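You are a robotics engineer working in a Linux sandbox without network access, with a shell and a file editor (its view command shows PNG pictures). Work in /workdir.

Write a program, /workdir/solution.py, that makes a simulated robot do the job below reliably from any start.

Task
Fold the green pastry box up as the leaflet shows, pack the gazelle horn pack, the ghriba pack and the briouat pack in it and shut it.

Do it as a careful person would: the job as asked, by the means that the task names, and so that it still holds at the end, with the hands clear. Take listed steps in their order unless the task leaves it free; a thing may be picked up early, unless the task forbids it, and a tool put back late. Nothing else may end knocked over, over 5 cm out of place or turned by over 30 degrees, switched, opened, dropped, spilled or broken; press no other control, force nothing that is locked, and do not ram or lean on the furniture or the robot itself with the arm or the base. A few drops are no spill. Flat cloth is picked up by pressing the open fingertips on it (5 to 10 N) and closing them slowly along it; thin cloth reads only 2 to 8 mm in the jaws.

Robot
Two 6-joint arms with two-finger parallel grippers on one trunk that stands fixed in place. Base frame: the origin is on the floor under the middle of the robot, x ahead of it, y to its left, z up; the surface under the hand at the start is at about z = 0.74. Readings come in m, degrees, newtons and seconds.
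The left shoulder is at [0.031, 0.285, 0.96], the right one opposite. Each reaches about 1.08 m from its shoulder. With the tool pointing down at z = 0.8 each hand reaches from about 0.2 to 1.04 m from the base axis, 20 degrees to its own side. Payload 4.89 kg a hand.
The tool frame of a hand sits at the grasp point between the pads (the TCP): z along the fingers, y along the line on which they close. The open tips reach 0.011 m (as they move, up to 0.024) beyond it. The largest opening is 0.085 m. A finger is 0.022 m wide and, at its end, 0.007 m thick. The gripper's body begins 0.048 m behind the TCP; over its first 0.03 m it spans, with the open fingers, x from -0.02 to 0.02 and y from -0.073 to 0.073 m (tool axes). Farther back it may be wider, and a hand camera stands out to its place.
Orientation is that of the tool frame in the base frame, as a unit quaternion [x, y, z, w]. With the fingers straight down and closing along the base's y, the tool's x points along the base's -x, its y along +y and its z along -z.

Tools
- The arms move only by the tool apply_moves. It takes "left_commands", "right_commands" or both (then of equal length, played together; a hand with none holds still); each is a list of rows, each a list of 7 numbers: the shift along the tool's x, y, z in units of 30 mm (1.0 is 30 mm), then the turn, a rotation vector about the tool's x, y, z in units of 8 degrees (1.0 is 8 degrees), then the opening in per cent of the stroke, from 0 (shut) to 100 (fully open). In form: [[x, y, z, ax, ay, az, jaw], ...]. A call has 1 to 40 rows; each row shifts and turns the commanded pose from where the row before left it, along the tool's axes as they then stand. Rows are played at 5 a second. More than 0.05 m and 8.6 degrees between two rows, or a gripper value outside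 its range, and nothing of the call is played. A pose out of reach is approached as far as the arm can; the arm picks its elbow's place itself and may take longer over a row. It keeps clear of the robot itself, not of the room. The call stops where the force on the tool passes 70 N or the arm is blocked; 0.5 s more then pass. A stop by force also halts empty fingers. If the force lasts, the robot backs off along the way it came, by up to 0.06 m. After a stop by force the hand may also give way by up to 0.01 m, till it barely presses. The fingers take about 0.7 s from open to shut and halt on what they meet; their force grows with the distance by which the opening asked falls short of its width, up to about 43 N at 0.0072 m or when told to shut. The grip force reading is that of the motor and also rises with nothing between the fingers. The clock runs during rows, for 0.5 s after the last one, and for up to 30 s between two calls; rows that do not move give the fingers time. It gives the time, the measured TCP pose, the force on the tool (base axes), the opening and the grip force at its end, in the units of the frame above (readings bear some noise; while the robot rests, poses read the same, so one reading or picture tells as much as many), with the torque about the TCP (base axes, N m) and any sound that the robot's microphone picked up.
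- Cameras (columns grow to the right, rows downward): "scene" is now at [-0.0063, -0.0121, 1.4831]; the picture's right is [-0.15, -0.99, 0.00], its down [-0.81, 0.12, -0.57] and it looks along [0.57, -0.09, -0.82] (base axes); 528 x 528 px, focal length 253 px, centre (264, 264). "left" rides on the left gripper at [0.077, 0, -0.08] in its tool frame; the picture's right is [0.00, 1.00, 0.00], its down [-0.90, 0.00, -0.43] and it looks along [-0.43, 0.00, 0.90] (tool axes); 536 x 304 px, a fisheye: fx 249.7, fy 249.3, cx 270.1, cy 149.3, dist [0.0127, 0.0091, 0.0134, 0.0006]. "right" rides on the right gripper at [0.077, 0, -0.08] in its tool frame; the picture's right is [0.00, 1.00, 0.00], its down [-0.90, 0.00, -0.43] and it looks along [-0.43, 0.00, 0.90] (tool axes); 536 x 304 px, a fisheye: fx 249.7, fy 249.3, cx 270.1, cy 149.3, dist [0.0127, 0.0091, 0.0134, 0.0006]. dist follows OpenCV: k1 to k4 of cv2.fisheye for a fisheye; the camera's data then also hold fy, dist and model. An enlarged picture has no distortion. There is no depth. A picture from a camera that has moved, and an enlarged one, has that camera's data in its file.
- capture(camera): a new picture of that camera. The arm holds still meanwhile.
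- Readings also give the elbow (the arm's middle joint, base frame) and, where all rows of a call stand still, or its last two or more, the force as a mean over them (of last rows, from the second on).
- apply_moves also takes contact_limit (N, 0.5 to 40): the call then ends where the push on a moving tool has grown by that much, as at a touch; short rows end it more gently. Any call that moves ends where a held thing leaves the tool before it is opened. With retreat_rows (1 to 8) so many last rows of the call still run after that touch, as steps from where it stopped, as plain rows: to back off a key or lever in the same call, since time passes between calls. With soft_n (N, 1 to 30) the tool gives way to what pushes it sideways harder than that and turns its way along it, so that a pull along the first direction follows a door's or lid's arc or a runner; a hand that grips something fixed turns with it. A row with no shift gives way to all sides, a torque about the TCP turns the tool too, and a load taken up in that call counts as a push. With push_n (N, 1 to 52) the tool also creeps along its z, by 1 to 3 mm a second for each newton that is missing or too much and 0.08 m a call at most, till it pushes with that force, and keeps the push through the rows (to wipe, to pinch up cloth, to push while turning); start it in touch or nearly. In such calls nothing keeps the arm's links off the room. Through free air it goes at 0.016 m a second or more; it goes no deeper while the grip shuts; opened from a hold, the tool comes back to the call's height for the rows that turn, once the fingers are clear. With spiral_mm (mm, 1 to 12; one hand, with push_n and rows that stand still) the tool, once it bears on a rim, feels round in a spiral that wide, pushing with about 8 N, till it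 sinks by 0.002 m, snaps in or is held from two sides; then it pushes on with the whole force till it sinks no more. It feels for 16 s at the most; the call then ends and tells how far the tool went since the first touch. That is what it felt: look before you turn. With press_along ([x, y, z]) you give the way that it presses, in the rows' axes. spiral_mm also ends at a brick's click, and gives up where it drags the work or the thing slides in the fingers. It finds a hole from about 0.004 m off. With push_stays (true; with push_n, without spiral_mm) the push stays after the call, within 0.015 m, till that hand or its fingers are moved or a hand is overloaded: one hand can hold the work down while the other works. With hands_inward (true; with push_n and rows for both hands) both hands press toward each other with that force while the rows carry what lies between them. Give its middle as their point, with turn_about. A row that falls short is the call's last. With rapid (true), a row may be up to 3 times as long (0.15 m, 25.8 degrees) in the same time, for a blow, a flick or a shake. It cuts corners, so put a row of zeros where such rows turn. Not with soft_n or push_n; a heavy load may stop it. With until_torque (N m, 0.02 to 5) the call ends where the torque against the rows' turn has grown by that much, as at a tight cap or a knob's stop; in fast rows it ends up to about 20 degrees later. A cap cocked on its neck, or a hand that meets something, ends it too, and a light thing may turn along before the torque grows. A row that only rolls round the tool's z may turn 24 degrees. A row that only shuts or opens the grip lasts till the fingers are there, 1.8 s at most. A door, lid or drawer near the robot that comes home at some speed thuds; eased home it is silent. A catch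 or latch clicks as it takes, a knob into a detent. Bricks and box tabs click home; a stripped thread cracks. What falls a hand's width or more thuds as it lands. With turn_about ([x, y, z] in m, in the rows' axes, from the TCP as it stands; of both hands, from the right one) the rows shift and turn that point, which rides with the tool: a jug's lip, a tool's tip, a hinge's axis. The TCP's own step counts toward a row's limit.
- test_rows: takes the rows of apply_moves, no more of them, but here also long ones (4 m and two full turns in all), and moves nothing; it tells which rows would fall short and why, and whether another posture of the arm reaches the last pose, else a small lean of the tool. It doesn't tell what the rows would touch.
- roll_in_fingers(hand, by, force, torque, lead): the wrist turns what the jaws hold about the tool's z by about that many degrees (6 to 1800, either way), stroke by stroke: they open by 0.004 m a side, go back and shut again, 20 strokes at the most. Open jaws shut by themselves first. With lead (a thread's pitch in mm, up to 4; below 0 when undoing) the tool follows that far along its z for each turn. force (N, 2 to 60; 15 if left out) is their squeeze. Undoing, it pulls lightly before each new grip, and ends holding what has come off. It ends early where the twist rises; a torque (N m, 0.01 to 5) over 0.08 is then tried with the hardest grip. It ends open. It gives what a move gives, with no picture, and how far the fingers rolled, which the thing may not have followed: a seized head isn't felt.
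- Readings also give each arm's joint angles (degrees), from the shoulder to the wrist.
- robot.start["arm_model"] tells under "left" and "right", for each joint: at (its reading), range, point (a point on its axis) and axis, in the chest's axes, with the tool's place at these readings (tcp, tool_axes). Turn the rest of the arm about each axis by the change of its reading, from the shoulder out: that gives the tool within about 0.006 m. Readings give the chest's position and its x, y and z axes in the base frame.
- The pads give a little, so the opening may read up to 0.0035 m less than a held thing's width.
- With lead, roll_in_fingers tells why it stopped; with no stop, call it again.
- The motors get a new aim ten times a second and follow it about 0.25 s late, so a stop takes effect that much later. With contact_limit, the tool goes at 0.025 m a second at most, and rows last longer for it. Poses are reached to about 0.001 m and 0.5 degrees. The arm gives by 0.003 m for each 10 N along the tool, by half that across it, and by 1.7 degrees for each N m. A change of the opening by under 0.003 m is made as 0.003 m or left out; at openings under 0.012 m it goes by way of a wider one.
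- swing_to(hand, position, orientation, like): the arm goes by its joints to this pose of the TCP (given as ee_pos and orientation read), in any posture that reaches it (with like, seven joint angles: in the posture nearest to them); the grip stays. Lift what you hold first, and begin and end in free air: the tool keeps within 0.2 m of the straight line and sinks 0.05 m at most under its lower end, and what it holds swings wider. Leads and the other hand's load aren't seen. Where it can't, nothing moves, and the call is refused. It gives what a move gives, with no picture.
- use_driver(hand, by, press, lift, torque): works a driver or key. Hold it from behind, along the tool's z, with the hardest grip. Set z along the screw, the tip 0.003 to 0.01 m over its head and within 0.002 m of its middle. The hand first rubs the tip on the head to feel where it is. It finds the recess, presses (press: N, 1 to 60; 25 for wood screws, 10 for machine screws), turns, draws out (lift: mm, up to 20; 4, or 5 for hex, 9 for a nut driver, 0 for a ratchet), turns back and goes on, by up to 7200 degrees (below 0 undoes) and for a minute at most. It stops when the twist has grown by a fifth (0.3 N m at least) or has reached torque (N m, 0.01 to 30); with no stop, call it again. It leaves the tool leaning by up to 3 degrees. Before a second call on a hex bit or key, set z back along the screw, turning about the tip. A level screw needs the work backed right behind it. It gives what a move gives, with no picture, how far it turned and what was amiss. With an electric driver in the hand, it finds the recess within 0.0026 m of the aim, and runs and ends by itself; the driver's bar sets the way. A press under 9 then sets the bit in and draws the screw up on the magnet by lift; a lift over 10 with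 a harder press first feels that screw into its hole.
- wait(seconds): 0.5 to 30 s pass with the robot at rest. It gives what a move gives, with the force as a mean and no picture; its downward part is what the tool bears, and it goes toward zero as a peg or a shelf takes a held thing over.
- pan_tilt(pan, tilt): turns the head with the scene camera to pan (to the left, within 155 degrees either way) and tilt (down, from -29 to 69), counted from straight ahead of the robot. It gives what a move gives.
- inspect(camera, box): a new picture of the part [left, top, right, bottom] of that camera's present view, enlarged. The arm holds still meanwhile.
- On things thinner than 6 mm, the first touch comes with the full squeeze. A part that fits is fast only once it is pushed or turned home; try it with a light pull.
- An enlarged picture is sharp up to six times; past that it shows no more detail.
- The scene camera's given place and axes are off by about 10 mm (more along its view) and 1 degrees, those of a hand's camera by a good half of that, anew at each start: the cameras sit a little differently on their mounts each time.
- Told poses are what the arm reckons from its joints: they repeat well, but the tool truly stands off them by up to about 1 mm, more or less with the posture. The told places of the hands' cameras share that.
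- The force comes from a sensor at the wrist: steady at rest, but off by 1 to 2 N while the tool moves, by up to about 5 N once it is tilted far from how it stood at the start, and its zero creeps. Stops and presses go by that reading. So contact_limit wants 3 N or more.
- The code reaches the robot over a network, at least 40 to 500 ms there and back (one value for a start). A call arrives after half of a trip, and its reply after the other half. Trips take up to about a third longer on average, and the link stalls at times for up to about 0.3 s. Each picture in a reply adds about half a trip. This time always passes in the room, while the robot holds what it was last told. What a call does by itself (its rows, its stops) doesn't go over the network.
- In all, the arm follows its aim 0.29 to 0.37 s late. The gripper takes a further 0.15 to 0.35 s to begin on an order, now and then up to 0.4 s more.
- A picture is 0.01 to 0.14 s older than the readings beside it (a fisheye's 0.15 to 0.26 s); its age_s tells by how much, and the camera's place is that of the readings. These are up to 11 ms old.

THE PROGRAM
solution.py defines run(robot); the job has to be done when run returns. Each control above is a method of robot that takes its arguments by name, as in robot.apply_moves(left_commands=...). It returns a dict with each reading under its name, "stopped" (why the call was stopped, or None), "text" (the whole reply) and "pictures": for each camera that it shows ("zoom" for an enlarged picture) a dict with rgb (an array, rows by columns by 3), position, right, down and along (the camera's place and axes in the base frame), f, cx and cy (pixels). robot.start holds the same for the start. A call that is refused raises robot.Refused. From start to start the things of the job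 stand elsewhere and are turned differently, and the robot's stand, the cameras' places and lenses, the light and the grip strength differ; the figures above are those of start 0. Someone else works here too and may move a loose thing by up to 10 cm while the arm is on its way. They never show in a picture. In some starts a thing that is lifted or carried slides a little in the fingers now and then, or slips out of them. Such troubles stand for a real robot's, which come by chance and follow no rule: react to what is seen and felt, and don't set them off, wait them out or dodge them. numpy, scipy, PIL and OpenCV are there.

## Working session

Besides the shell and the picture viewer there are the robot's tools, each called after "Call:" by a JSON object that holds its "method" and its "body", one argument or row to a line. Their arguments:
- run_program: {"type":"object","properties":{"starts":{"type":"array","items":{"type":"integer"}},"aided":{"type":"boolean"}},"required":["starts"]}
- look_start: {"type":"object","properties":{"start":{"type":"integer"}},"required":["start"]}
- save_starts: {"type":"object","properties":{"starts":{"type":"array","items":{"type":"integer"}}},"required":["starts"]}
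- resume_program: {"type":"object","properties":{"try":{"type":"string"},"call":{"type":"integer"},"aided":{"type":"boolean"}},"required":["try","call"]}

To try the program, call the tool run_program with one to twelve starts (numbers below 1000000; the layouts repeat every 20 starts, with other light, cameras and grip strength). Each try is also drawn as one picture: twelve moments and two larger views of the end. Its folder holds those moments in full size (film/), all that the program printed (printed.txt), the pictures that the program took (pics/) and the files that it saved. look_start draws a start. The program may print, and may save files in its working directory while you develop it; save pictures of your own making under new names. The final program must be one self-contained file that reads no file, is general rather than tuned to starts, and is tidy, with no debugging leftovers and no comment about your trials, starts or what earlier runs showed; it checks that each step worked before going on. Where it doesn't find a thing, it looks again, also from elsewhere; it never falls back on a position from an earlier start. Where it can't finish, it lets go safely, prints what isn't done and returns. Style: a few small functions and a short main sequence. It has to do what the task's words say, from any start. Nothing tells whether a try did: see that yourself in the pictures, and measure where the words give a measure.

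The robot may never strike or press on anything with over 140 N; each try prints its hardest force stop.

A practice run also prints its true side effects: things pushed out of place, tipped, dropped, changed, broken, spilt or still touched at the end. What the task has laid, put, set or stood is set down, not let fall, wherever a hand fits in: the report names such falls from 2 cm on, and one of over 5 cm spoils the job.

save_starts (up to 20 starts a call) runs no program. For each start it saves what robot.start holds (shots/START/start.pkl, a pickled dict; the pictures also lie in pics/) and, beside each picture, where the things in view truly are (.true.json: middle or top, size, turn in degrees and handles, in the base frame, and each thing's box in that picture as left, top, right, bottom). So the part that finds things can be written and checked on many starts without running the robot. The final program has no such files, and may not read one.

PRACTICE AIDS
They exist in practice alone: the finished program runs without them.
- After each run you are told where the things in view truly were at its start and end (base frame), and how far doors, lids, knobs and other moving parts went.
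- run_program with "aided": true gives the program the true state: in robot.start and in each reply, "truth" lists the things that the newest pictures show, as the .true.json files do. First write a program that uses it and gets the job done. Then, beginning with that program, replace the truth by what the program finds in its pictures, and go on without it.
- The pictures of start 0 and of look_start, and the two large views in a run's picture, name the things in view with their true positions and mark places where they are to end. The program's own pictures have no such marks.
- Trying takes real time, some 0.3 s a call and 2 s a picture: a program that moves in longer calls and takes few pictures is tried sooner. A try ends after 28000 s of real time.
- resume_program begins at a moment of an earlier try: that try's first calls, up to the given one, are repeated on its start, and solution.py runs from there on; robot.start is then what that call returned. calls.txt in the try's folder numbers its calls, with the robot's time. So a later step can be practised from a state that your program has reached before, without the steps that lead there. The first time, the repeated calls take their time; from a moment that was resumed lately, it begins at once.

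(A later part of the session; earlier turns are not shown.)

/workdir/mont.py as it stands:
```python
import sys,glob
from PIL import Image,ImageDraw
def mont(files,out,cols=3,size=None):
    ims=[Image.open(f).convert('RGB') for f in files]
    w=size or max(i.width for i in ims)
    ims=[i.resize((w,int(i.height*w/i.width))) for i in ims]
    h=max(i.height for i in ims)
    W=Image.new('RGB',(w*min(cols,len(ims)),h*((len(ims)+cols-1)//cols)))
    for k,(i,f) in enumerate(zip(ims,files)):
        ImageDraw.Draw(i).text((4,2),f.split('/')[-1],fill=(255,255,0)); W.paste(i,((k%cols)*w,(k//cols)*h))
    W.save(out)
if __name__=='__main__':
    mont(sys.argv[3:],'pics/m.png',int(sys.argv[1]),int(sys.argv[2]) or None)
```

```bash
cd /workdir; cat job.py
```

```text
from sight import *
from scipy.optimize import linear_sum_assignment

SLOTS = dict(zip(PASTRIES, (43, -43, 0)))
PACK_GRIP = attitude(0, 15, 0)
FINGER_SIDE = (-11, 0, 0)
HINGE = np.array([0, 59, 54.5])
CRADLE = 36
CREASES = ('front', 'back', *[(name, s) for name in ('back ear', 'front ear', 'outer', 'wing') for s in (1, -1)], 'lid', 'flap')


class Unfinished(Exception):
    """A step of the job could not be done."""


def locked_by(s):
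    """The creases that stand square once the side wall on the right (1) or the left (-1) is rolled over."""
    return ['front', *[(name, s) for name in ('front ear', 'back ear', 'outer', 'rim', 'inner')]]


def states_of(fold):
    """The states that a crease may be found in, with those that go along with it; first the one aimed at."""
    name, s = (fold, 0) if isinstance(fold, str) else fold
    if name in ('front', 'back'):
        walls = [{fold: a, (name + ' ear', 1): -13 * (a > 60), (name + ' ear', -1): -13 * (a > 60), 'floor': 0}
                 for a in (87, *range(0, 105, 2))]
        return walls + [{**wall, 'floor': wall[fold]} for wall in walls if name == 'back' and 3 < wall[fold] < 30]
    if name == 'outer':
        chains = [(a, 0, 0) for a in range(0, 56, 2)] + [(a, b, c) for a in range(42, 70, 4) for b, c in ((25, 8), (50, 20), (50, 62))]
        return [dict.fromkeys(locked_by(s)[1:], 90), *[{fold: a, ('rim', s): b, ('inner', s): c} for a, b, c in chains]]
    if name == 'lid':
        return [{'lid': a, 'flap': flap} for a in range(90, -1, -2) for flap in ((100 - a / 8, 25) if a > 66 else (25, 40, 55))]
    if name == 'flap':
        return [{fold: a} for a in (42, *range(-6, 52, 3))]
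    return [{fold: a} for a in (88, *range(-18, 111, 3))]


def read(view, box, folds):
    """The box as the view shows it, with these creases read anew and the others that can still give adjusted."""
    for fold in folds:
        box = scan(view, box, states_of(fold))
    locked = [name for s in (1, -1) if box['outer', s] > 80 for name in locked_by(s)] + ['back'] * int(box['flap'] > 15)
    box = box.changed(dict.fromkeys(locked, 90))
    return fit(view, box, [name for name in NAMES if name in folds or abs(box[name]) > 3 and name not in locked], (10, 6, 3))


class Job:
    """The robot, and what it knows of the table, the box and the packs."""

    def __init__(self, robot):
        self.robot, self.arms = robot, Arms(robot)
        self.errors = dict.fromkeys(('scene', *HANDS), np.zeros(6))
        self.box = Box({'x': 600, 'y': 0, 'yaw': 0})
        self.scene = self.table = None
        self.stations, self.packed = [], []

    def view(self, camera):
        return View(self.robot.capture(camera=camera)['pictures'][camera], self.errors[camera])

    def overlook(self, pan=0):
        self.robot.pan_tilt(pan=pan, tilt=56)
        self.arms.wait(1)
        self.scene = self.view('scene')

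    def zoom(self, points, margin=14):
        pixels = self.scene.project(np.vstack(points))
        centre, half = (pixels.max(0) + pixels.min(0)) / 2, max(np.ptp(pixels, axis=0).max() / 2 + margin, 44)
        part = np.clip(np.r_[centre - half, centre + half], 0, len(self.scene.rgb))
        return View(self.robot.inspect(camera='scene', box=[int(v) for v in part])['pictures']['zoom'], self.errors['scene'])

    def measure(self, box, folds):
        """The box as it is seen about where it is expected, with these creases read anew, and how well it fits."""
        view = self.zoom([p for fold in folds for state in states_of(fold)[::3] for p in box.changed(state).outlines()] + box.outlines())
        hoped = box.changed(item for fold in folds for item in states_of(fold)[0].items())
        seen = [read(view, start, folds) for start in (fit(view, hoped), read(view, box, folds))]
        return max(((agreement(view, box), box) for box in seen), key=lambda rated: rated[0])

    def look(self, *folds):
        """Measure the box anew; if it is not as expected, search for it and read all its creases, from other angles too."""
        sure, box = self.measure(self.box, folds)
        worked = tuple(fold for fold in CREASES if fold in folds or abs(self.box[fold]) > 8)
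        for pan, creases in ((0, folds), (0, worked), (15, worked), (-15, worked)):
            if sure < .8:
                self.overlook(pan)
                sure, box = max((sure, box), self.measure(search(self.scene, box), creases), key=lambda rated: rated[0])
        if sure < .5:
            raise Unfinished('the box cannot be made out')
        self.box = box

    def check_box(self):
        """With a hand over the box: it must still stand where it was measured."""
        view = self.zoom(self.box.outlines())
        seen = fit(view, self.box, reaches=(10, 4))
        if np.linalg.norm(seen.o - self.box.o) > 4 or abs(seen.yaw - self.box.yaw) > 2 or agreement(view, seen) < .4:
            raise Trouble('the box has moved')

    def approach(self, hand, pose, height):
        first = all(aim.p[2] > PARKED - 10 for aim in self.arms.aim.values())
        self.arms.travel(TABLE + height, **{hand: pose})
        if first:
            self.check_box()

    def loose_packs(self):
        """The frames, by kind, of the packs that lie on the table."""
        kinds = [kind for kind in PASTRIES if kind not in self.packed]
        for pan in (0, 15, -15):
            self.overlook(pan)
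            packs, costs = [], []
            for near in spot_packs(self.scene, self.table):
                view = self.zoom([near.o])
                pack = fit_pack(view, near)
                if pack and not self.in_box(pack) and all(np.linalg.norm(pack.o - other.o) > 40 for other in packs):
                    packs.append(pack)
                    costs.append([unlikeness(view, pack)[kind] for kind in kinds])
            if len(packs) >= len(kinds):
                break
        return {kinds[j]: packs[i] for i, j in zip(*linear_sum_assignment(np.reshape(costs, (len(packs), len(kinds)))))}

    def in_box(self, pack):
        return self.box['outer', 1] > 80 and np.all(abs(self.box.local(pack.o)[:2]) < 100)

    def count_packed(self):
        """How many packs' worth of the box's floor is covered."""
        top = Top(self.zoom(self.box.outlines()), self.box.o, (400, 400), 2, 16)
        x, y, _ = np.moveaxis(self.box.local(top.points), -1, 0)
        return np.mean(top.green[(abs(x) < 85) & (abs(y - 10) < 22)] < .06) * 170 / PACK[0]

    def step(self, what, done, action, *folds, tries=5):
        """Repeat the action, with the box at its station, till the pictures show that it is done."""
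        for attempt in range(tries):
            if done():
                return
            try:
                if self.stations and self.box['lid'] < 15 and not stands_at(self.box, self.stations[0]):
                    carry_box(self)
                action(attempt)
                self.arms.park()
            except (Trouble, self.robot.Refused) as trouble:
                print(f'{what}: {trouble}')
                self.arms.retreat()
            self.look(*folds)
        if not done():
            raise Unfinished(what)

    def fold(self, what, fold, least, action, *args):
        self.step(what, lambda: self.box[fold] >= least, lambda attempt: action(self, attempt, *args), fold)


def survey(job):
    """Find the blank, set the three cameras right on it, and measure the table."""
    job.arms.park()
    for pan in (0, 0, 15, -15):
        job.overlook(pan)
        job.box = search(job.scene, job.box)
        views = [('scene', job.zoom(job.box.outlines()))]
        for hand in HANDS:
            for camera in np.array([70, 225]) * SIDE[hand]:
                over = job.box.point((0, 70, 220)) + 40 * heading(camera)
                job.arms.travel(over[2], **{hand: Pose(over, attitude(camera), 85)})
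                job.arms.wait(.5)
                views.append((hand, job.view(hand)))
            job.arms.park(hand)
        box, errors = calibrate(views, job.box)
        if min(agreement(view, box) for _, view in views) > .6:
            job.box, job.errors = box, errors
            job.overlook()
            job.table = Table(job.scene)
            job.look()
            return
    raise Unfinished('the cameras do not agree on the blank')


def stations_on(table):
    """Where the box is worked on: side-on for its back wall, then with its front to the robot."""
    return [Frame(min(max(600, table.edge + 160), table.foot(-150, -10) - 220), -80, 0),
            Frame(max(min(580, table.foot(-280, 280) - 260), table.edge + 110), 0, -90)]


def stands_at(box, station):
    return np.linalg.norm(box.o - station.o) < 30 and abs(wrap(box.yaw - station.yaw)) < 8


def way_to(box, station, table):
    """The box's places on its way to a station, drawn back wherever it would come near the leaflet."""
    turn, way = wrap(station.yaw - box.yaw), []
    count = int(max(abs(turn) / 5, np.linalg.norm(station.o - box.o) / 15)) + 1
    for i in range(1, count + 1):
        x, y, _ = box.o + (station.o - box.o) * i / count
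        there = box.changed({'x': x, 'y': y, 'yaw': box.yaw + turn * i / count})
        excess = max(x_ - np.interp(y_, table.top.y, table.back) for x_, y_, _ in np.vstack(there.outlines())) + 8
        way.append(there.changed({'x': x - np.clip(excess, 0, 30 * i)}))
    return way


def rectangle(frame, x0, x1, y0, y1):
    return np.array([frame.point((x, y, 0)) for x, y in ((x0, y0), (x1, y0), (x1, y1), (x0, y1))])


def room_needed(job):
    """For each place on the table, its distance from what the box and the hands are going to sweep."""
    box = job.box
    areas = [rectangle(box, -30, 90, -185, 0), rectangle(job.stations[-1], -290, 290, -150, 150)]
    if len(job.stations) > 1:
        areas.append(rectangle(job.stations[0], -85, 5, 0, 460))
    for station in job.stations:
        way = way_to(box, station, job.table)
        areas += [outline for there in way for outline in there.outlines()]
        box = way[-1].changed({'front': 90, 'back': 90})
    return job.table.top.clearance(job.table.top.paint(areas) > 0)


def make_room(job):
    """Move aside the packs that lie in the way."""
    places, room = job.table.top.points, room_needed(job)
    for _ in range(6):
        packs = list(job.loose_packs().values())
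        in_way = [p for p in packs if room[np.all(abs(p.local(places)[..., :2]) < (48, 25), -1)].min() < 8]
        if not in_way:
            return
        pack = in_way[0]
        free = (room > 65) & (job.table.top.clearance(~job.table.bare) > 60)
        free &= np.hypot(places[..., 0] - 60, abs(places[..., 1]) - 420) > 390
        for other in packs:
            free &= (np.linalg.norm(places - other.o, axis=-1) > 125) | (other is pack)
        if not free.any():
            return
        spot = min(places[free], key=lambda p: np.linalg.norm(p - pack.o))
        try:
            hand, pack = pick_up(job, pack)
            goal = Frame(*spot[:2], max(range(90, 271, 10), key=lambda yaw: ease(hand, [grip_on(Frame(*spot[:2], yaw), 9)])))
            job.arms.travel(0, **{hand: grip_on(goal, 36)})
            set_down(job.arms, hand, goal, 9, 68)
            job.arms.withdraw(hand, 50 * UP)
            job.arms.park(hand)
        except Trouble as trouble:
            print(f'moving a pack aside: {trouble}')
            job.arms.retreat()


def grip_on(pack, height, gap=39):
    return pack.pose((0, 0, height), PACK_GRIP, gap)


def pick_up(job, pack):
    """Take a pack by its long sides and lift it a little; gives the hand, and the pack's frame as it is held."""
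    arms = job.arms
    options = [(hand, Frame(*pack.o[:2], pack.yaw + turn)) for hand in HANDS for turn in (0, 180)]
    hand, pack = max(options, key=lambda o: min(ease(o[0], [grip_on(o[1], 9)]), 60) + o[1].o[1] * SIDE[o[0]] / 8)
    arms.travel(TABLE + 130, **{hand: grip_on(pack, 70, 85)})
    arms.wait(.5)
    pack = fit_pack(job.view(hand), pack)
    if pack is None:
        raise Trouble('the pack has moved')
    arms.go(hand, grip_on(pack, 32, 70))
    if arms.go(hand, grip_on(pack, 9, 70), step=5, contact_limit=8):
        raise Trouble('the fingers came down on something')
    arms.jaws(hand, 39)
    if not arms.holds_pack(hand):
        raise Trouble('the fingers missed the pack')
    arms.go(hand, grip_on(pack, 36), step=15)
    return hand, pack


def set_down(arms, hand, place, height, gap):
    arms.go(hand, grip_on(place, height), step=5, contact_limit=6)
    arms.jaws(hand, gap)


def hold(job, hand, point, attitude_, newtons, gap, height=140):
    """Press the card onto the table with this hand."""
    job.approach(hand, job.box.pose((*point, 45), attitude_, gap), height)
    job.arms.shift(hand, -28 * UP, step=15)
    job.arms.press(hand, -UP, newtons, 11)
    if job.arms.force(hand)[2] < newtons / 2:
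        raise Trouble('the holding hand found no hold')


def behind(box, hinge, out, into, radius, angle, R):
    """Shut fingers behind a panel that has turned by `angle` from the way `out` toward the way `into`."""
    (c, s, _), out, into = heading(angle), np.asarray(out, float), np.asarray(into, float)
    along, face = out * c + into * s, into * c - out * s
    return box.pose(hinge + radius * along - (HALF_CARD + 11 * abs(face @ R[:, 0]) + 6.5 * abs(face @ R[:, 1])) * face, R)


def span(start, end, step=8):
    return np.linspace(start, end, int(abs(end - start) / step) + 2)


def mirrored(s, degrees):
    return degrees if s > 0 else 180 - degrees


def prise_front(arms, hand, box, x, newtons):
    """Lift the front wall's cut edge off the table by friction; tells whether it stayed on the finger."""
    out = -box.R[:, 1]
    arms.travel(TABLE + 90, **{hand: box.pose((x, -118, 6), attitude(-90), 0, FINGER_SIDE)})
    arms.shift(hand, -7 * UP, step=1.5)
    arms.press(hand, -out, newtons, 12)
    start = arms.aim[hand]
    arms.go(hand, *[start.moved((53 * s + HALF_CARD) * UP - (55 - 53 * c) * out) for c, s, _ in map(heading, (13, 26, 39, 52))], step=45)
    stayed = arms.force(hand) @ out > 4
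    arms.withdraw(hand, 31 * out)
    return stayed


def raise_front(job, attempt):
    arms, box = job.arms, job.box
    holder, worker = HANDS if np.cos(np.radians(box.yaw)) > 0 else HANDS[::-1]
    x = (28, -28, 45, -45)[attempt % 4]
    hold(job, holder, (x, 12), attitude(90, 28, 90), 42, 40)
    arms.shift(holder, -6 * box.R[:, 1], step=1)
    if box['front'] < 19 and not any(prise_front(arms, worker, box, x, newtons) for newtons in (18, 20, 22)):
        raise Trouble('the edge slid off the finger')
    peak = 151 + 2 * attempt

    def at(angle):
        radius = np.interp(angle, (60, 125, peak), (42, 47, 40))
        return behind(box, (x + np.sign(x) * 4, -59, HALF_CARD), (0, -1, 0), UP, radius, angle, attitude(-90, 30, -90))
    arms.travel(TABLE + 50, **{worker: at(28).moved(-32 * box.R[:, 1])})
    arms.go(worker, *map(at, span(28, peak)), step=12)
    arms.wait(25)
    arms.go(worker, *map(at, span(peak, 70, 12)))
    arms.withdraw(worker, box.R @ (0, -25, 50))
< truncated lines 324-332 >
...')


def carry_box(job):
    """Take the box by its front wall and slide it to its station."""
    make_room(job)
    job.look()
    arms, way = job.arms, way_to(job.box, job.stations[0], job.table)

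    def path(hand, x, camera):
        return [there.pose((x, -61, 29), attitude(camera)) for there in [job.box, *way]]
    options = [(hand, x, camera) for hand in HANDS for x, camera in ((45, 180), (-45, 0))]
    hand, x, camera = max(options, key=lambda option: ease(option[0], path(*option)))
    pinch_front(job, hand, x, attitude(camera), 27)
    arms.go(hand, *path(hand, x, camera), step=30)
    job.box = way[-1]
    arms.shift(hand, -2 * UP)
    arms.jaws(hand, 45)
    arms.withdraw(hand, 50 * UP)
    arms.park(hand)
    job.look()
    if not stands_at(job.box, job.stations[0]):
        raise Trouble('the box slid in the fingers')


def crease_back(job):
    """Hold the back wall down and lift the floor, so that wall and lid keep off the table afterwards."""
    arms, box = job.arms, job.box
    pinch_front(job, 'right', 45, attitude(180), 17)
    hold(job, 'left', (0, 95), attitude(90, 35, 90), 25, 70)
    start, hinge, front, axis = arms.aim['right'], box.point((0, 59, HALF_CARD)), box.point((0, -59, HALF_CARD)), -box.R[:, 0]

    def at(angle):
        turn = rot(axis, .35 * angle)
        return Pose(hinge + rot(axis, angle) @ (front - hinge) + turn @ (start.p - front), turn @ start.R, 0)
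    arms.go('right', *map(at, span(0, 47)), *map(at, span(47, 25)))
    arms.let_go('left')
    arms.park('left')
    arms.go('right', *map(at, span(25, 0)))
    arms.jaws('right', 45)
    arms.withdraw('right', 50 * UP)


def raise_back(job, attempt):
    arms, box, peak = job.arms, job.box, 149 + 2 * attempt
    if box['back'] < 10:
        return crease_back(job)

    def at(radius, angle):
        R = attitude(90, np.interp(angle, (70, 130), (52, 28)), 90)
        return behind(box, (-40, 59, HALF_CARD), (0, 1, 0), UP, radius, angle, R)

    def arc(radius, *angles):
        return [at(radius, t) for a, b in zip(angles, angles[1:]) for t in span(a, b)]
    hold(job, 'right', (-155, -15), attitude(180, 28, 180), 30, 50)
    arms.travel(TABLE + 90, left=at(185, 12).moved(45 * box.R[:, 1]))
    arms.go('left', *arc(185, 12, 80, 17), *arc(128, 17, 135, 55), step=30)
    arms.go('left', *arc(47, 50, 125), *map(at, np.linspace(47, 40, 5), np.linspace(125, peak, 5)), step=15)
    arms.wait(25)
    arms.go('left', *arc(45, peak, 65))
    arms.withdraw('left', box.R @ (0, 70, 50))
    arms.let_go('right')


def hands_for(s):
    """The hand that holds and the hand that works, for the box's right side (1) or its left side (-1)."""
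    return HANDS[::s]


def sweep_in(job, hand, s, fold, hinge, radius, start, peak, height):
    """Fold an ear or a wing inward past the upright and hold it there, so that it springs back to square."""
    arms, box = job.arms, job.box
    parent = NAMES.index(PANELS[fold][0])
    R, t = (part[parent] for part in box.placings())
    hinge, into = box.local(R @ (*hinge, 0) + t), R[:, 2] @ box.R

    def at(angle):
        camera, lean, toward = (-105, 30, -5) if fold[0] == 'front ear' else (-80, 40, np.interp(angle, (30, 130), (10, -30)))
        return behind(box, hinge, (s, 0, 0), into, radius, angle, attitude(mirrored(s, camera), lean, mirrored(s, toward)))
    arms.travel(TABLE + height, **{hand: at(start).moved(50 * s * box.R[:, 0])})
    arms.go(hand, *map(at, span(start, peak, 11)), step=15)
    arms.wait(15)
    arms.go(hand, *map(at, span(peak, 60, 18)), at(60).moved(box.R @ (45 * s, 0, 15)))


def fold_ears(job, attempt, s):
    holder, worker = hands_for(s)
    hold(job, holder, (-175 * s, 0), attitude(mirrored(s, 180), 20, mirrored(s, 180)), 30, 66)
    for ear, y in (('back ear', 73), ('front ear', -73)):
        if job.box[ear, s] < 75:
            sweep_in(job, worker, s, (ear, s), (95 * s, y), 38, -42, 148 + 3 * attempt, 120)
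    job.arms.let_go(holder)


def crease_side(job, s):
    """Tip the box onto this side's outer wall, so that the wall keeps off the table afterwards."""
    arms, box, hand = job.arms, job.box, hands_for(s)[1]
    R = attitude(mirrored(s, 0), 20, mirrored(s, 180))
    job.approach(hand, box.pose((50 * s, -61, 68), R, 40), 130)
    arms.go(hand, box.pose((70 * s, -60, 16), R, 40), step=20)
    if arms.jaws(hand, 0) < 1:
        raise Trouble('the fingers missed the front wall')
    start, hinge = arms.aim[hand], box.point((98.3 * s, 0, HALF_CARD))

    def at(angle):
        turn = rot(box.R[:, 1] * s, angle)
        return Pose(hinge + turn @ (start.p - hinge) + min(angle / 5, 4) * UP, turn @ start.R, 0)
    arms.go(hand, *map(at, span(0, 58)), *map(at, span(58, 0)))
    arms.jaws(hand, 40)
    arms.withdraw(hand, -60 * start.R[:, 2])


def across_side(box, s, x, z, lean, gap, finger=1):
    """The hand over a side wall, with the tip of its inner (1) or outer (-1) finger at this point."""
    R = attitude(-90, lean, mirrored(s, 0))
    return box.pose(np.array([x * s, 0, z]) + finger * R[:, 1] * np.sign(R[0, 1] * s) * gap / 2, R, gap)


def roll_side(job, attempt, s):
    """Raise the outer wall and roll the inner wall over the ears."""
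    arms, box, (holder, worker) = job.arms, job.box, hands_for(s)
    if box['outer', s] < 10:
        return crease_side(job, s)

    def raising(angle, radius, *hand):
        c, n, _ = heading(angle)
        return across_side(box, s, 98.3 + radius * c + HALF_CARD * n, HALF_CARD + radius * n - HALF_CARD * c, *hand)

    def rolling(angle):
        (c, n, _), radius = heading(angle), np.interp(angle, (150, 190, 215, 240), (17, 28, 28, 48))
        x, z = 97 + radius * c + 3 * n, 55 + radius * n - 3 * c
        return across_side(box, s, x, z, np.interp(angle, (90, 170), (35, 0)), max(0, 108 - x) if angle > 110 else 0)
    hold(job, holder, (-18 * s, -6), attitude(mirrored(s, 180), 30, mirrored(s, 180)), 25, 16)
    if box['rim', s] + box['inner', s] < 80:
        path = [raising(a, np.interp(a, (35, 80), (95, 70)), np.interp(a, (40, 90), (45, 35)), 0) for a in span(6, 90, 10)]
        path += map(rolling, span(90, 220))
        arms.travel(TABLE + 110, **{worker: path[0].moved(45 * s * box.R[:, 0])})
    else:
        path = [across_side(box, s, 146, 24, 20, 85, -1), *[raising(a, 42, 20, 85, -1) for a in span(42, 89)],
                *[across_side(box, s, 102, 42, 20, gap, -1) for gap in (75, 65, 55, 45, 36)], *map(rolling, span(196, 220))]
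        arms.travel(TABLE + 130, **{worker: path[0].moved(60 * UP)})
    arms.go(worker, *path, step=12, brushing=True)
    arms.wait(12)
    arms.go(worker, *map(rolling, span(220, 240, 6)), across_side(box, s, 73, 9, 0, 36), step=12, brushing=True)
    lock_side(arms, worker, box, s)
    arms.let_go(holder)


def lock_side(arms, hand, box, s):
    """Pinch the inner wall against the outer one, then press on the rim till both tabs have clicked home."""
    astride, arms.clicks = box.pose((94 * s, 0, 8), attitude(-90), 18), 0
    with contextlib.suppress(Trouble):
        arms.go(hand, astride, step=5, brushing=True)
    for gap in (0, 12, 20):
        with contextlib.suppress(Trouble):
            arms.jaws(hand, gap)
    arms.shift(hand, 77 * UP, step=15, brushing=True)
    arms.jaws(hand, 0)
    arms.go(hand, box.pose((93 * s, 0, 63), attitude(-90)))
    for newtons in (25, 35):
        arms.press(hand, -UP, newtons, 14)
        if arms.clicks >= 2:
            break
    arms.wait(8)
    arms.withdraw(hand, 40 * UP)


def on_lid(box, x, y):
    """A point of the lid's plane, given as on the flat blank, in the box's frame."""
    return box.local(box.place(np.array([[x, y, 0.]]), [NAMES.index('lid')])[0])


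def fold_wing(job, attempt, s):
    arms, box, (holder, worker) = job.arms, job.box, hands_for(s)
    R = attitude(mirrored(s, 180), 15, mirrored(s, 180))
    job.approach(holder, box.pose(on_lid(box, -25 * s, 284), R, 50), 270)
    arms.go(holder, box.pose(on_lid(box, -10 * s, 211), R, 50))
    if arms.jaws(holder, 0) < 1:
        raise Trouble('the fingers missed the lid')
    sweep_in(job, worker, s, ('wing', s), (87 * s, 181), 30, -30, 155 + 3 * attempt, 160)
    arms.jaws(holder, 45)
    arms.withdraw(holder, -75 * arms.aim[holder].R[:, 2])


def fold_flap(job, attempt):
    arms, box, peak = job.arms, job.box, 76
    hold(job, 'left', (-15, -24), attitude(200, 24, 225), 22, 0, 160)
    crease = on_lid(box, 40, 226.6)

    def at(angle, radius=7, gap=0):
        R = attitude(0, angle, -90)
        return box.pose(crease - radius * R[:, 2], R, gap)
    start = max(box['flap'], 0)
    arms.travel(PARKED, right=at(start, 60, 45))
    arms.go('right', at(start, 7, 45))
    if arms.jaws('right', 0) < 1:
        raise Trouble('the fingers missed the flap')
    arms.go('right', *map(at, span(start, peak)))
    arms.wait(12)
    arms.go('right', *map(at, span(peak, 40)))
    arms.jaws('right', 30)
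    arms.go('right', at(40, 70, 30))
    arms.park('right')
    arms.let_go('left')


def in_box(box, x, y=4):
    """The frame of a pack that lies across the box."""
    return Frame(*box.point((x, y, 0))[:2], box.yaw - 90)


def spread_packs(job, hand):
    """Push the two outer packs apart, so that the third fits between them with the fingers."""
    arms, middle = job.arms, in_box(job.box, 0)
    job.approach(hand, grip_on(in_box(job.box, 0, -20), 75, 0), 130)
    arms.go(hand, grip_on(middle, 40, 0), step=20)
    if not arms.go(hand, grip_on(middle, 11, 0), step=5, contact_limit=5):
        arms.go(hand, *[grip_on(middle, 11, gap) for gap in (15, 25, 31, 37)])
        arms.jaws(hand, 25)
    arms.go(hand, grip_on(middle, 40, 25), grip_on(in_box(job.box, 0, -20), 80, 25), step=20)
    arms.park(hand)


def pack_in(job, kind):
    arms, box, x = job.arms, job.box, SLOTS[kind]
    if x == 0:
        spread_packs(job, 'right')
    pack = job.loose_packs().get(kind)
    if pack is None:
        raise Trouble('it is not to be seen')
    hand, pack = pick_up(job, pack)
    beside = np.copysign(250, box.local(pack.o)[0])
    arms.travel(0, **{hand: grip_on(in_box(box, beside, -40), 36)})
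    job.check_box()
    arms.go(hand, *[grip_on(in_box(box, *p), 75) for p in ((beside * .75, -65), (x, -65), (x, 4))], step=25)
    arms.go(hand, grip_on(in_box(box, x), 40), step=20)
    set_down(arms, hand, in_box(box, x), 12.5 if x else 18.5, 50)
    arms.go(hand, grip_on(in_box(box, x), 40, 50), grip_on(in_box(box, x, -20), 90, 50), step=20)


def leaning(degrees):
    """In the box's frame, the way up, leant over toward the front."""
    return rot('x', degrees) @ UP


def on_lid_top(fold, back):
    """With the lid shut by `fold` degrees, the point of its top that lies `back` from the flap's crease."""
    return HINGE + (114.6 - back) * leaning(fold) + HALF_CARD * leaning(fold - 90)


def on_flap(fold, tuck, radius):
    return HINGE + 114.6 * leaning(fold) + radius * leaning(fold + tuck) + HALF_CARD * leaning(fold + tuck - 90)


def by_finger(box, tip, which, lean, gap):
    """The hand over the lid, with the tip of its front (1) or rear (-1) finger at this point."""
    return box.pose(tip - which * gap / 2 * leaning(90 + lean), attitude(0, lean, -90), gap)


def cradling(box, fold, tuck, gap):
    """The front fingertip holds the flap tucked in, and the rear one lies on the lid."""
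    tip = on_flap(fold, tuck, 30)
    depth = (on_lid_top(fold, 0) - tip) @ leaning(fold - 90)
    return by_finger(box, tip, 1, fold - np.degrees(np.arccos(depth / gap)), gap)


def backstop(box, x, y):
    return box.pose((x, y, 30), attitude(180, 25, 90))


def cradle_flap(job):
    """Tuck the flap under with one fingertip and close the other onto the lid; gives the gap between them."""
    arms, box = job.arms, job.box

    def tucking(tuck, gap=60):
        tip = on_flap(np.interp(tuck, (35, 63), (0, 4)), tuck, np.interp(tuck, (60, 105), (34, 30)))
        return by_finger(box, tip, 1, -28, gap)
    job.approach('right', tucking(15).moved(30 * UP), 280)
    arms.go('right', *map(tucking, span(15, 105)), *[tucking(105, gap) for gap in (52, 44, CRADLE)], step=10, brushing=True)
    return arms.measured('right').gap


def shut_lid(job, attempt):
    """Cradle the flap's crease between the fingers, and swing the lid down till the flap is in the box."""
    arms, gap = job.arms, cradle_flap(job)
    arms.go('right', *[cradling(job.box, fold, 106, gap).with_gap(CRADLE) for fold in span(4, 40, 4)], step=10, brushing=True)
    box = Frame(*job.box.point((0, -2, 0))[:2], job.box.yaw)
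    arms.travel(TABLE + 60, left=backstop(box, -230, 110))
    arms.go('left', backstop(box, 0, 110))
    arms.go('left', backstop(box, 0, 67.5), step=8, brushing=True)
    path = [cradling(box, fold, np.interp(fold, (40, 58), (106, 120)), gap) for fold in span(40, 71, 3)]
    path += [by_finger(box, on_lid_top(fold, 36), -1, np.interp(fold, (71, 78, 88), (32, 15, -5)), gap) for fold in span(73, 88, 2)]
    arms.go('right', *[pose.with_gap(CRADLE) for pose in path], step=4, brushing=True)
    arms.press('right', -UP, 8, 10)
    arms.wait(20)
    arms.withdraw('right', 60 * UP)
    arms.go('left', backstop(box, 0, 110).moved(30 * UP), brushing=True)


SIDES = {1: 'right', -1: 'left'}


def fold_walls(job):
    job.stations = stations_on(job.table)
    make_room(job)
    stations, job.stations = job.stations, []
    job.look()
    job.fold('raising the front wall', 'front', 81, raise_front)
    job.stations = stations
    job.fold('raising the back wall', 'back', 80, raise_back)
    job.stations.pop(0)


def fold_sides(job):
    for s, side in SIDES.items():
        ears = ('back ear', s), ('front ear', s)
        job.step(f'folding in the {side} ears', lambda: min(job.box[ear] for ear in ears) >= 75,
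                 lambda attempt: fold_ears(job, attempt, s), *ears)
    for s, side in SIDES.items():
        job.fold(f'rolling the {side} wall over', ('outer', s), 83, roll_side, s)


def fold_lid_edges(job):
    for s, side in SIDES.items():
        job.fold(f'folding the {side} wing', ('wing', s), 85, fold_wing, s)
    job.fold('folding the flap', 'flap', 25, fold_flap)


def fill(job):
    for kind in list(SLOTS)[len(job.packed):]:
        job.step(f'packing the {kind}', lambda: job.count_packed() > len(job.packed) + .5, lambda _: pack_in(job, kind))
        job.packed.append(kind)


def close(job):
    job.step('shutting the lid', lambda: job.box['lid'] >= 86, lambda attempt: shut_lid(job, attempt), 'lid', tries=3)


def run(robot):
    job = Job(robot)
    stages = [survey, fold_walls, fold_sides, fold_lid_edges, fill, close]
    try:
        while stages:
            stages[0](job)
            stages.pop(0)
        print('The box is folded, packed and shut.')
    except (Unfinished, Trouble, robot.Refused) as reason:
        print(f'Stopped: {reason}. Not done:', ', '.join(stage.__name__.replace('_', ' ') for stage in stages))
        with contextlib.suppress(Trouble, robot.Refused):
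            job.arms.retreat()
```

```bash
cd /workdir; cat harness.py; cat sum.sh; cat show.sh
```

```text
"""Dev wrapper: logs truth vs. vision, saves named pictures, pickles the state at each step for resumes."""
import os,sys,pickle,time,traceback,glob,builtins
import job as J, core
from dev import log,ang,tframe,np,Image
from job import *
SHORT={'floor':'F','front':'FW','back':'BW','lid':'L','flap':'TF','front ear':'FE','back ear':'BE','wing':'LW','outer':'OW','rim':'WT','inner':'IW'}
def short(n): return SHORT[n] if isinstance(n,str) else 'RL'[n[1]<0]+SHORT[n[0]]
_trace=open('trace.txt','a') if 'runs' in os.getcwd() else None
class Proxy:
    def __init__(s,r,n=0): s.r,s.n,s.truth,s.start,s.Refused,s.pic,s.t,s.T=r,n,[],r.start,r.Refused,None,0,{}
    def __getattr__(s,k):
        f=getattr(s.r,k)
        def call(**kw):
            s.n+=1; r=f(**kw); s.t=r.get('t',s.t)
            if 'left_ee_pos' in r: builtins.print(s.n,k[:5],'t%.0f'%s.t,*['%s %s F%s g%.1f'%(h[0],np.round(np.array(r[h+'_ee_pos'])*1000,1),np.round(r[h+'_ft_force'],1),r[h+'_grip_width']*1000) for h in HANDS if h+'_commands' in kw or k=='wait' or r[h+'_ee_pos'][2]<.99],r.get('stopped') or '',*[l for l in r['text'].split('\n') if l.startswith('heard') or 'out of reach' in l],file=_trace,flush=True)
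            if r.get('pictures'): s.truth=r.get('truth',[]); s.last=list(r['pictures'].values())[0]; s.pic=s.last['rgb']
            if r.get('stopped') and 'contact_limit' not in kw and 'held thing' not in r['stopped']: log('   STOP',s.n,r['stopped'][:110])
            h=[l for l in r.get('text','').split('\n') if l.startswith('heard')]
            if h and ('thud' in h[0] or 'crack' in h[0]): log('   ',s.n,h[0])
            return r
        return call
def tangles(T): return {''.join(w[0] for w in t['name'].replace('green pastry box','').split()).upper():t['now'] for t in T if 'now' in t}
def compare(job,folds=()):
    P=job.robot; b=job.box; o='(%.0f,%.0f,%.1f)'%(b['x'],b['y'],b['yaw']); A={}
    if any(t['name']=='green pastry box' for t in P.truth):
        f=tframe(P.truth); d=(b.o-f.o)@f.R; o+=' err %.1f %.1f %.1f'%(d[0],d[1],wrap(b.yaw-f.yaw)); A=tangles(P.truth)
    for n in NAMES:
        t=A.get(short(n))
        if n in folds or n=='floor' and b[n] or (t is not None and abs(t-b[n])>4): o+=' %s=%.0f'%(short(n),b[n])+('' if t is None else '/%.0f'%t)
    return o
count=[0]; T0=time.time()
def snap(job,name):
    Image.fromarray(job.robot.pic).save('%02d_%s.png'%(count[0],name)); count[0]+=1
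def install(VERBOSE=False):
    look,check,step,measure,loose,cnt=Job.look,Job.check_box,Job.step,Job.measure,Job.loose_packs,Job.count_packed
    def measure2(job,box,folds):
        r=measure(job,box,folds); pickle.dump((job.robot.last,job.errors['scene'],box.values,folds,job.robot.truth),open('meas_%03d.pkl'%job.robot.n,'wb'))
        job.sure=r[0]
        if r[0]<.8: log('   measure %.2f'%r[0],job.robot.n,ang(job.robot.truth)); snap(job,'lost')
        return r
    def look2(job,*folds):
        look(job,*folds)
        if folds or VERBOSE: log(' %d t%.0f r%.0f a%.2f'%(job.robot.n,job.robot.t,time.time()-T0,job.sure),compare(job,folds)); snap(job,'_'.join(map(short,folds)))
    def check2(job):
        try: check(job)
        except Trouble: log('   check',job.robot.n,compare(job)); snap(job,'moved'); raise
    def step2(job,what,done,action,*folds,**k):
        def action2(attempt):
            return action(attempt)
        save(job,what); log(what.split(' ',1)[1].replace('the ',''),'@',job.robot.n); step(job,what,done,action,*folds,**k)
    def loose2(job):
        r=loose(job); log('   packs',*['%s(%.0f,%.0f)'%(k[:3],*p.o[:2]) for k,p in r.items()]); return r
    def cnt2(job):
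        r=cnt(job); T=job.robot.truth
        log('   count %.2f'%r,*['%s%s y%.0f t%s'%(t['name'][:3],job.box.local(np.array(t['centre'])*1000).round(),(t['yaw']-job.box.yaw+90)%180-90,t.get('tilt')) for t in T if t['name'].endswith('pack') and abs(job.box.local(np.array(t['centre'])*1000)[0])<100]); return r
    Job.look,Job.check_box,Job.step,Job.measure,Job.loose_packs,Job.count_packed=look2,check2,step2,measure2,loose2,cnt2
    J.print=lambda *a: (log('  >',*[str(x)[:150] for x in a]),builtins.print(*[str(x)[:100] for x in a]))
def watch(name,parts=('L','TF','BW','FW'),cut=None):
    fn=getattr(J,name)
    def fn2(job,*a):
        go=job.arms.go
        def go2(hand,*p,**k):
            if cut and len(p)==cut[0]:
                for a,b in zip((0,)+cut[1:],cut[1:]+(99,)): go2(hand,*p[a:b],**k)
                return
            r=go(hand,*p,**k); job.zoom([job.box.point((x,y,z)) for x in(-110,110) for y,z in((-90,0),(60,200))]); A=tangles(job.robot.truth); snap(job,'w')
            log('   w',job.robot.n,hand[0],job.box.local(job.arms.tip(hand)).round(),(job.arms.force(hand)@job.box.R).round(),'g%.1f'%job.arms.measured(hand).gap,'touch'*r,*['%s=%.0f'%(k,A[k]) for k in parts if k in A]); return r
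        job.arms.go=go2
        try: return fn(job,*a)
        finally: del job.arms.go
    setattr(J,name,fn2)
def save(job,what):
    pickle.dump({k:v for k,v in job.__dict__.items() if k not in('robot','arms')},open('state_%03d.pkl'%job.robot.n,'wb'))
def restore(robot,run,n,state=None):
    robot.start={**robot.start,**robot.wait(seconds=.5)}
    job=Job(Proxy(robot,n+1)); job.__dict__.update(pickle.load(open(glob.glob('/workdir/runs/%s*/state_%03d.pkl'%(run,state or n))[0],'rb'))); return job
def guard(fn):
    def run(robot):
        try: fn(robot)
        except Exception: log('\n'.join([l.strip()[-70:] for l in traceback.format_exc().split('\n') if l.startswith('  File')][-5:]+traceback.format_exc().split('\n')[-2:]))
    return run
def full(VERBOSE=False):
    install(VERBOSE); return guard(lambda robot: J.run(Proxy(robot)))
def resumed(run,n,stage,VERBOSE=False,last='close',state=None,folds=None,**values):
    install(VERBOSE)
    def go(robot):
        job=restore(robot,run,n,state); names=['fold_walls','fold_sides','fold_lid_edges','fill','close']; job.box=job.box.changed(values)
        if folds: job.look(*folds)
        for s in names[names.index(stage):names.index(last)+1]: getattr(J,s)(job)
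        log('END',job.robot.n,ang(job.robot.truth))
    return guard(go)
for d in runs/$1*; do echo "== $d"; grep -v "^   packs\|^   count" $d/log.txt | cut -c1-${W:-170} | awk '/ @ /{printf "%s%s", (NR>1?"\n":""), $0; next} {printf " |%s", $0} END{print ""}' | sed 's/  */ /g'; done
rm -f /workdir/pics/m.png; d=$(ls -d /workdir/runs/* | tail -1); echo $d; cat $d/log.txt | cut -c1-${W:-220}; tail -5 $d/printed.txt; python3 /workdir/mont.py ${1:-4} ${2:-400} $(ls -tr $d/*.png | grep -v film) 2>/dev/null
```

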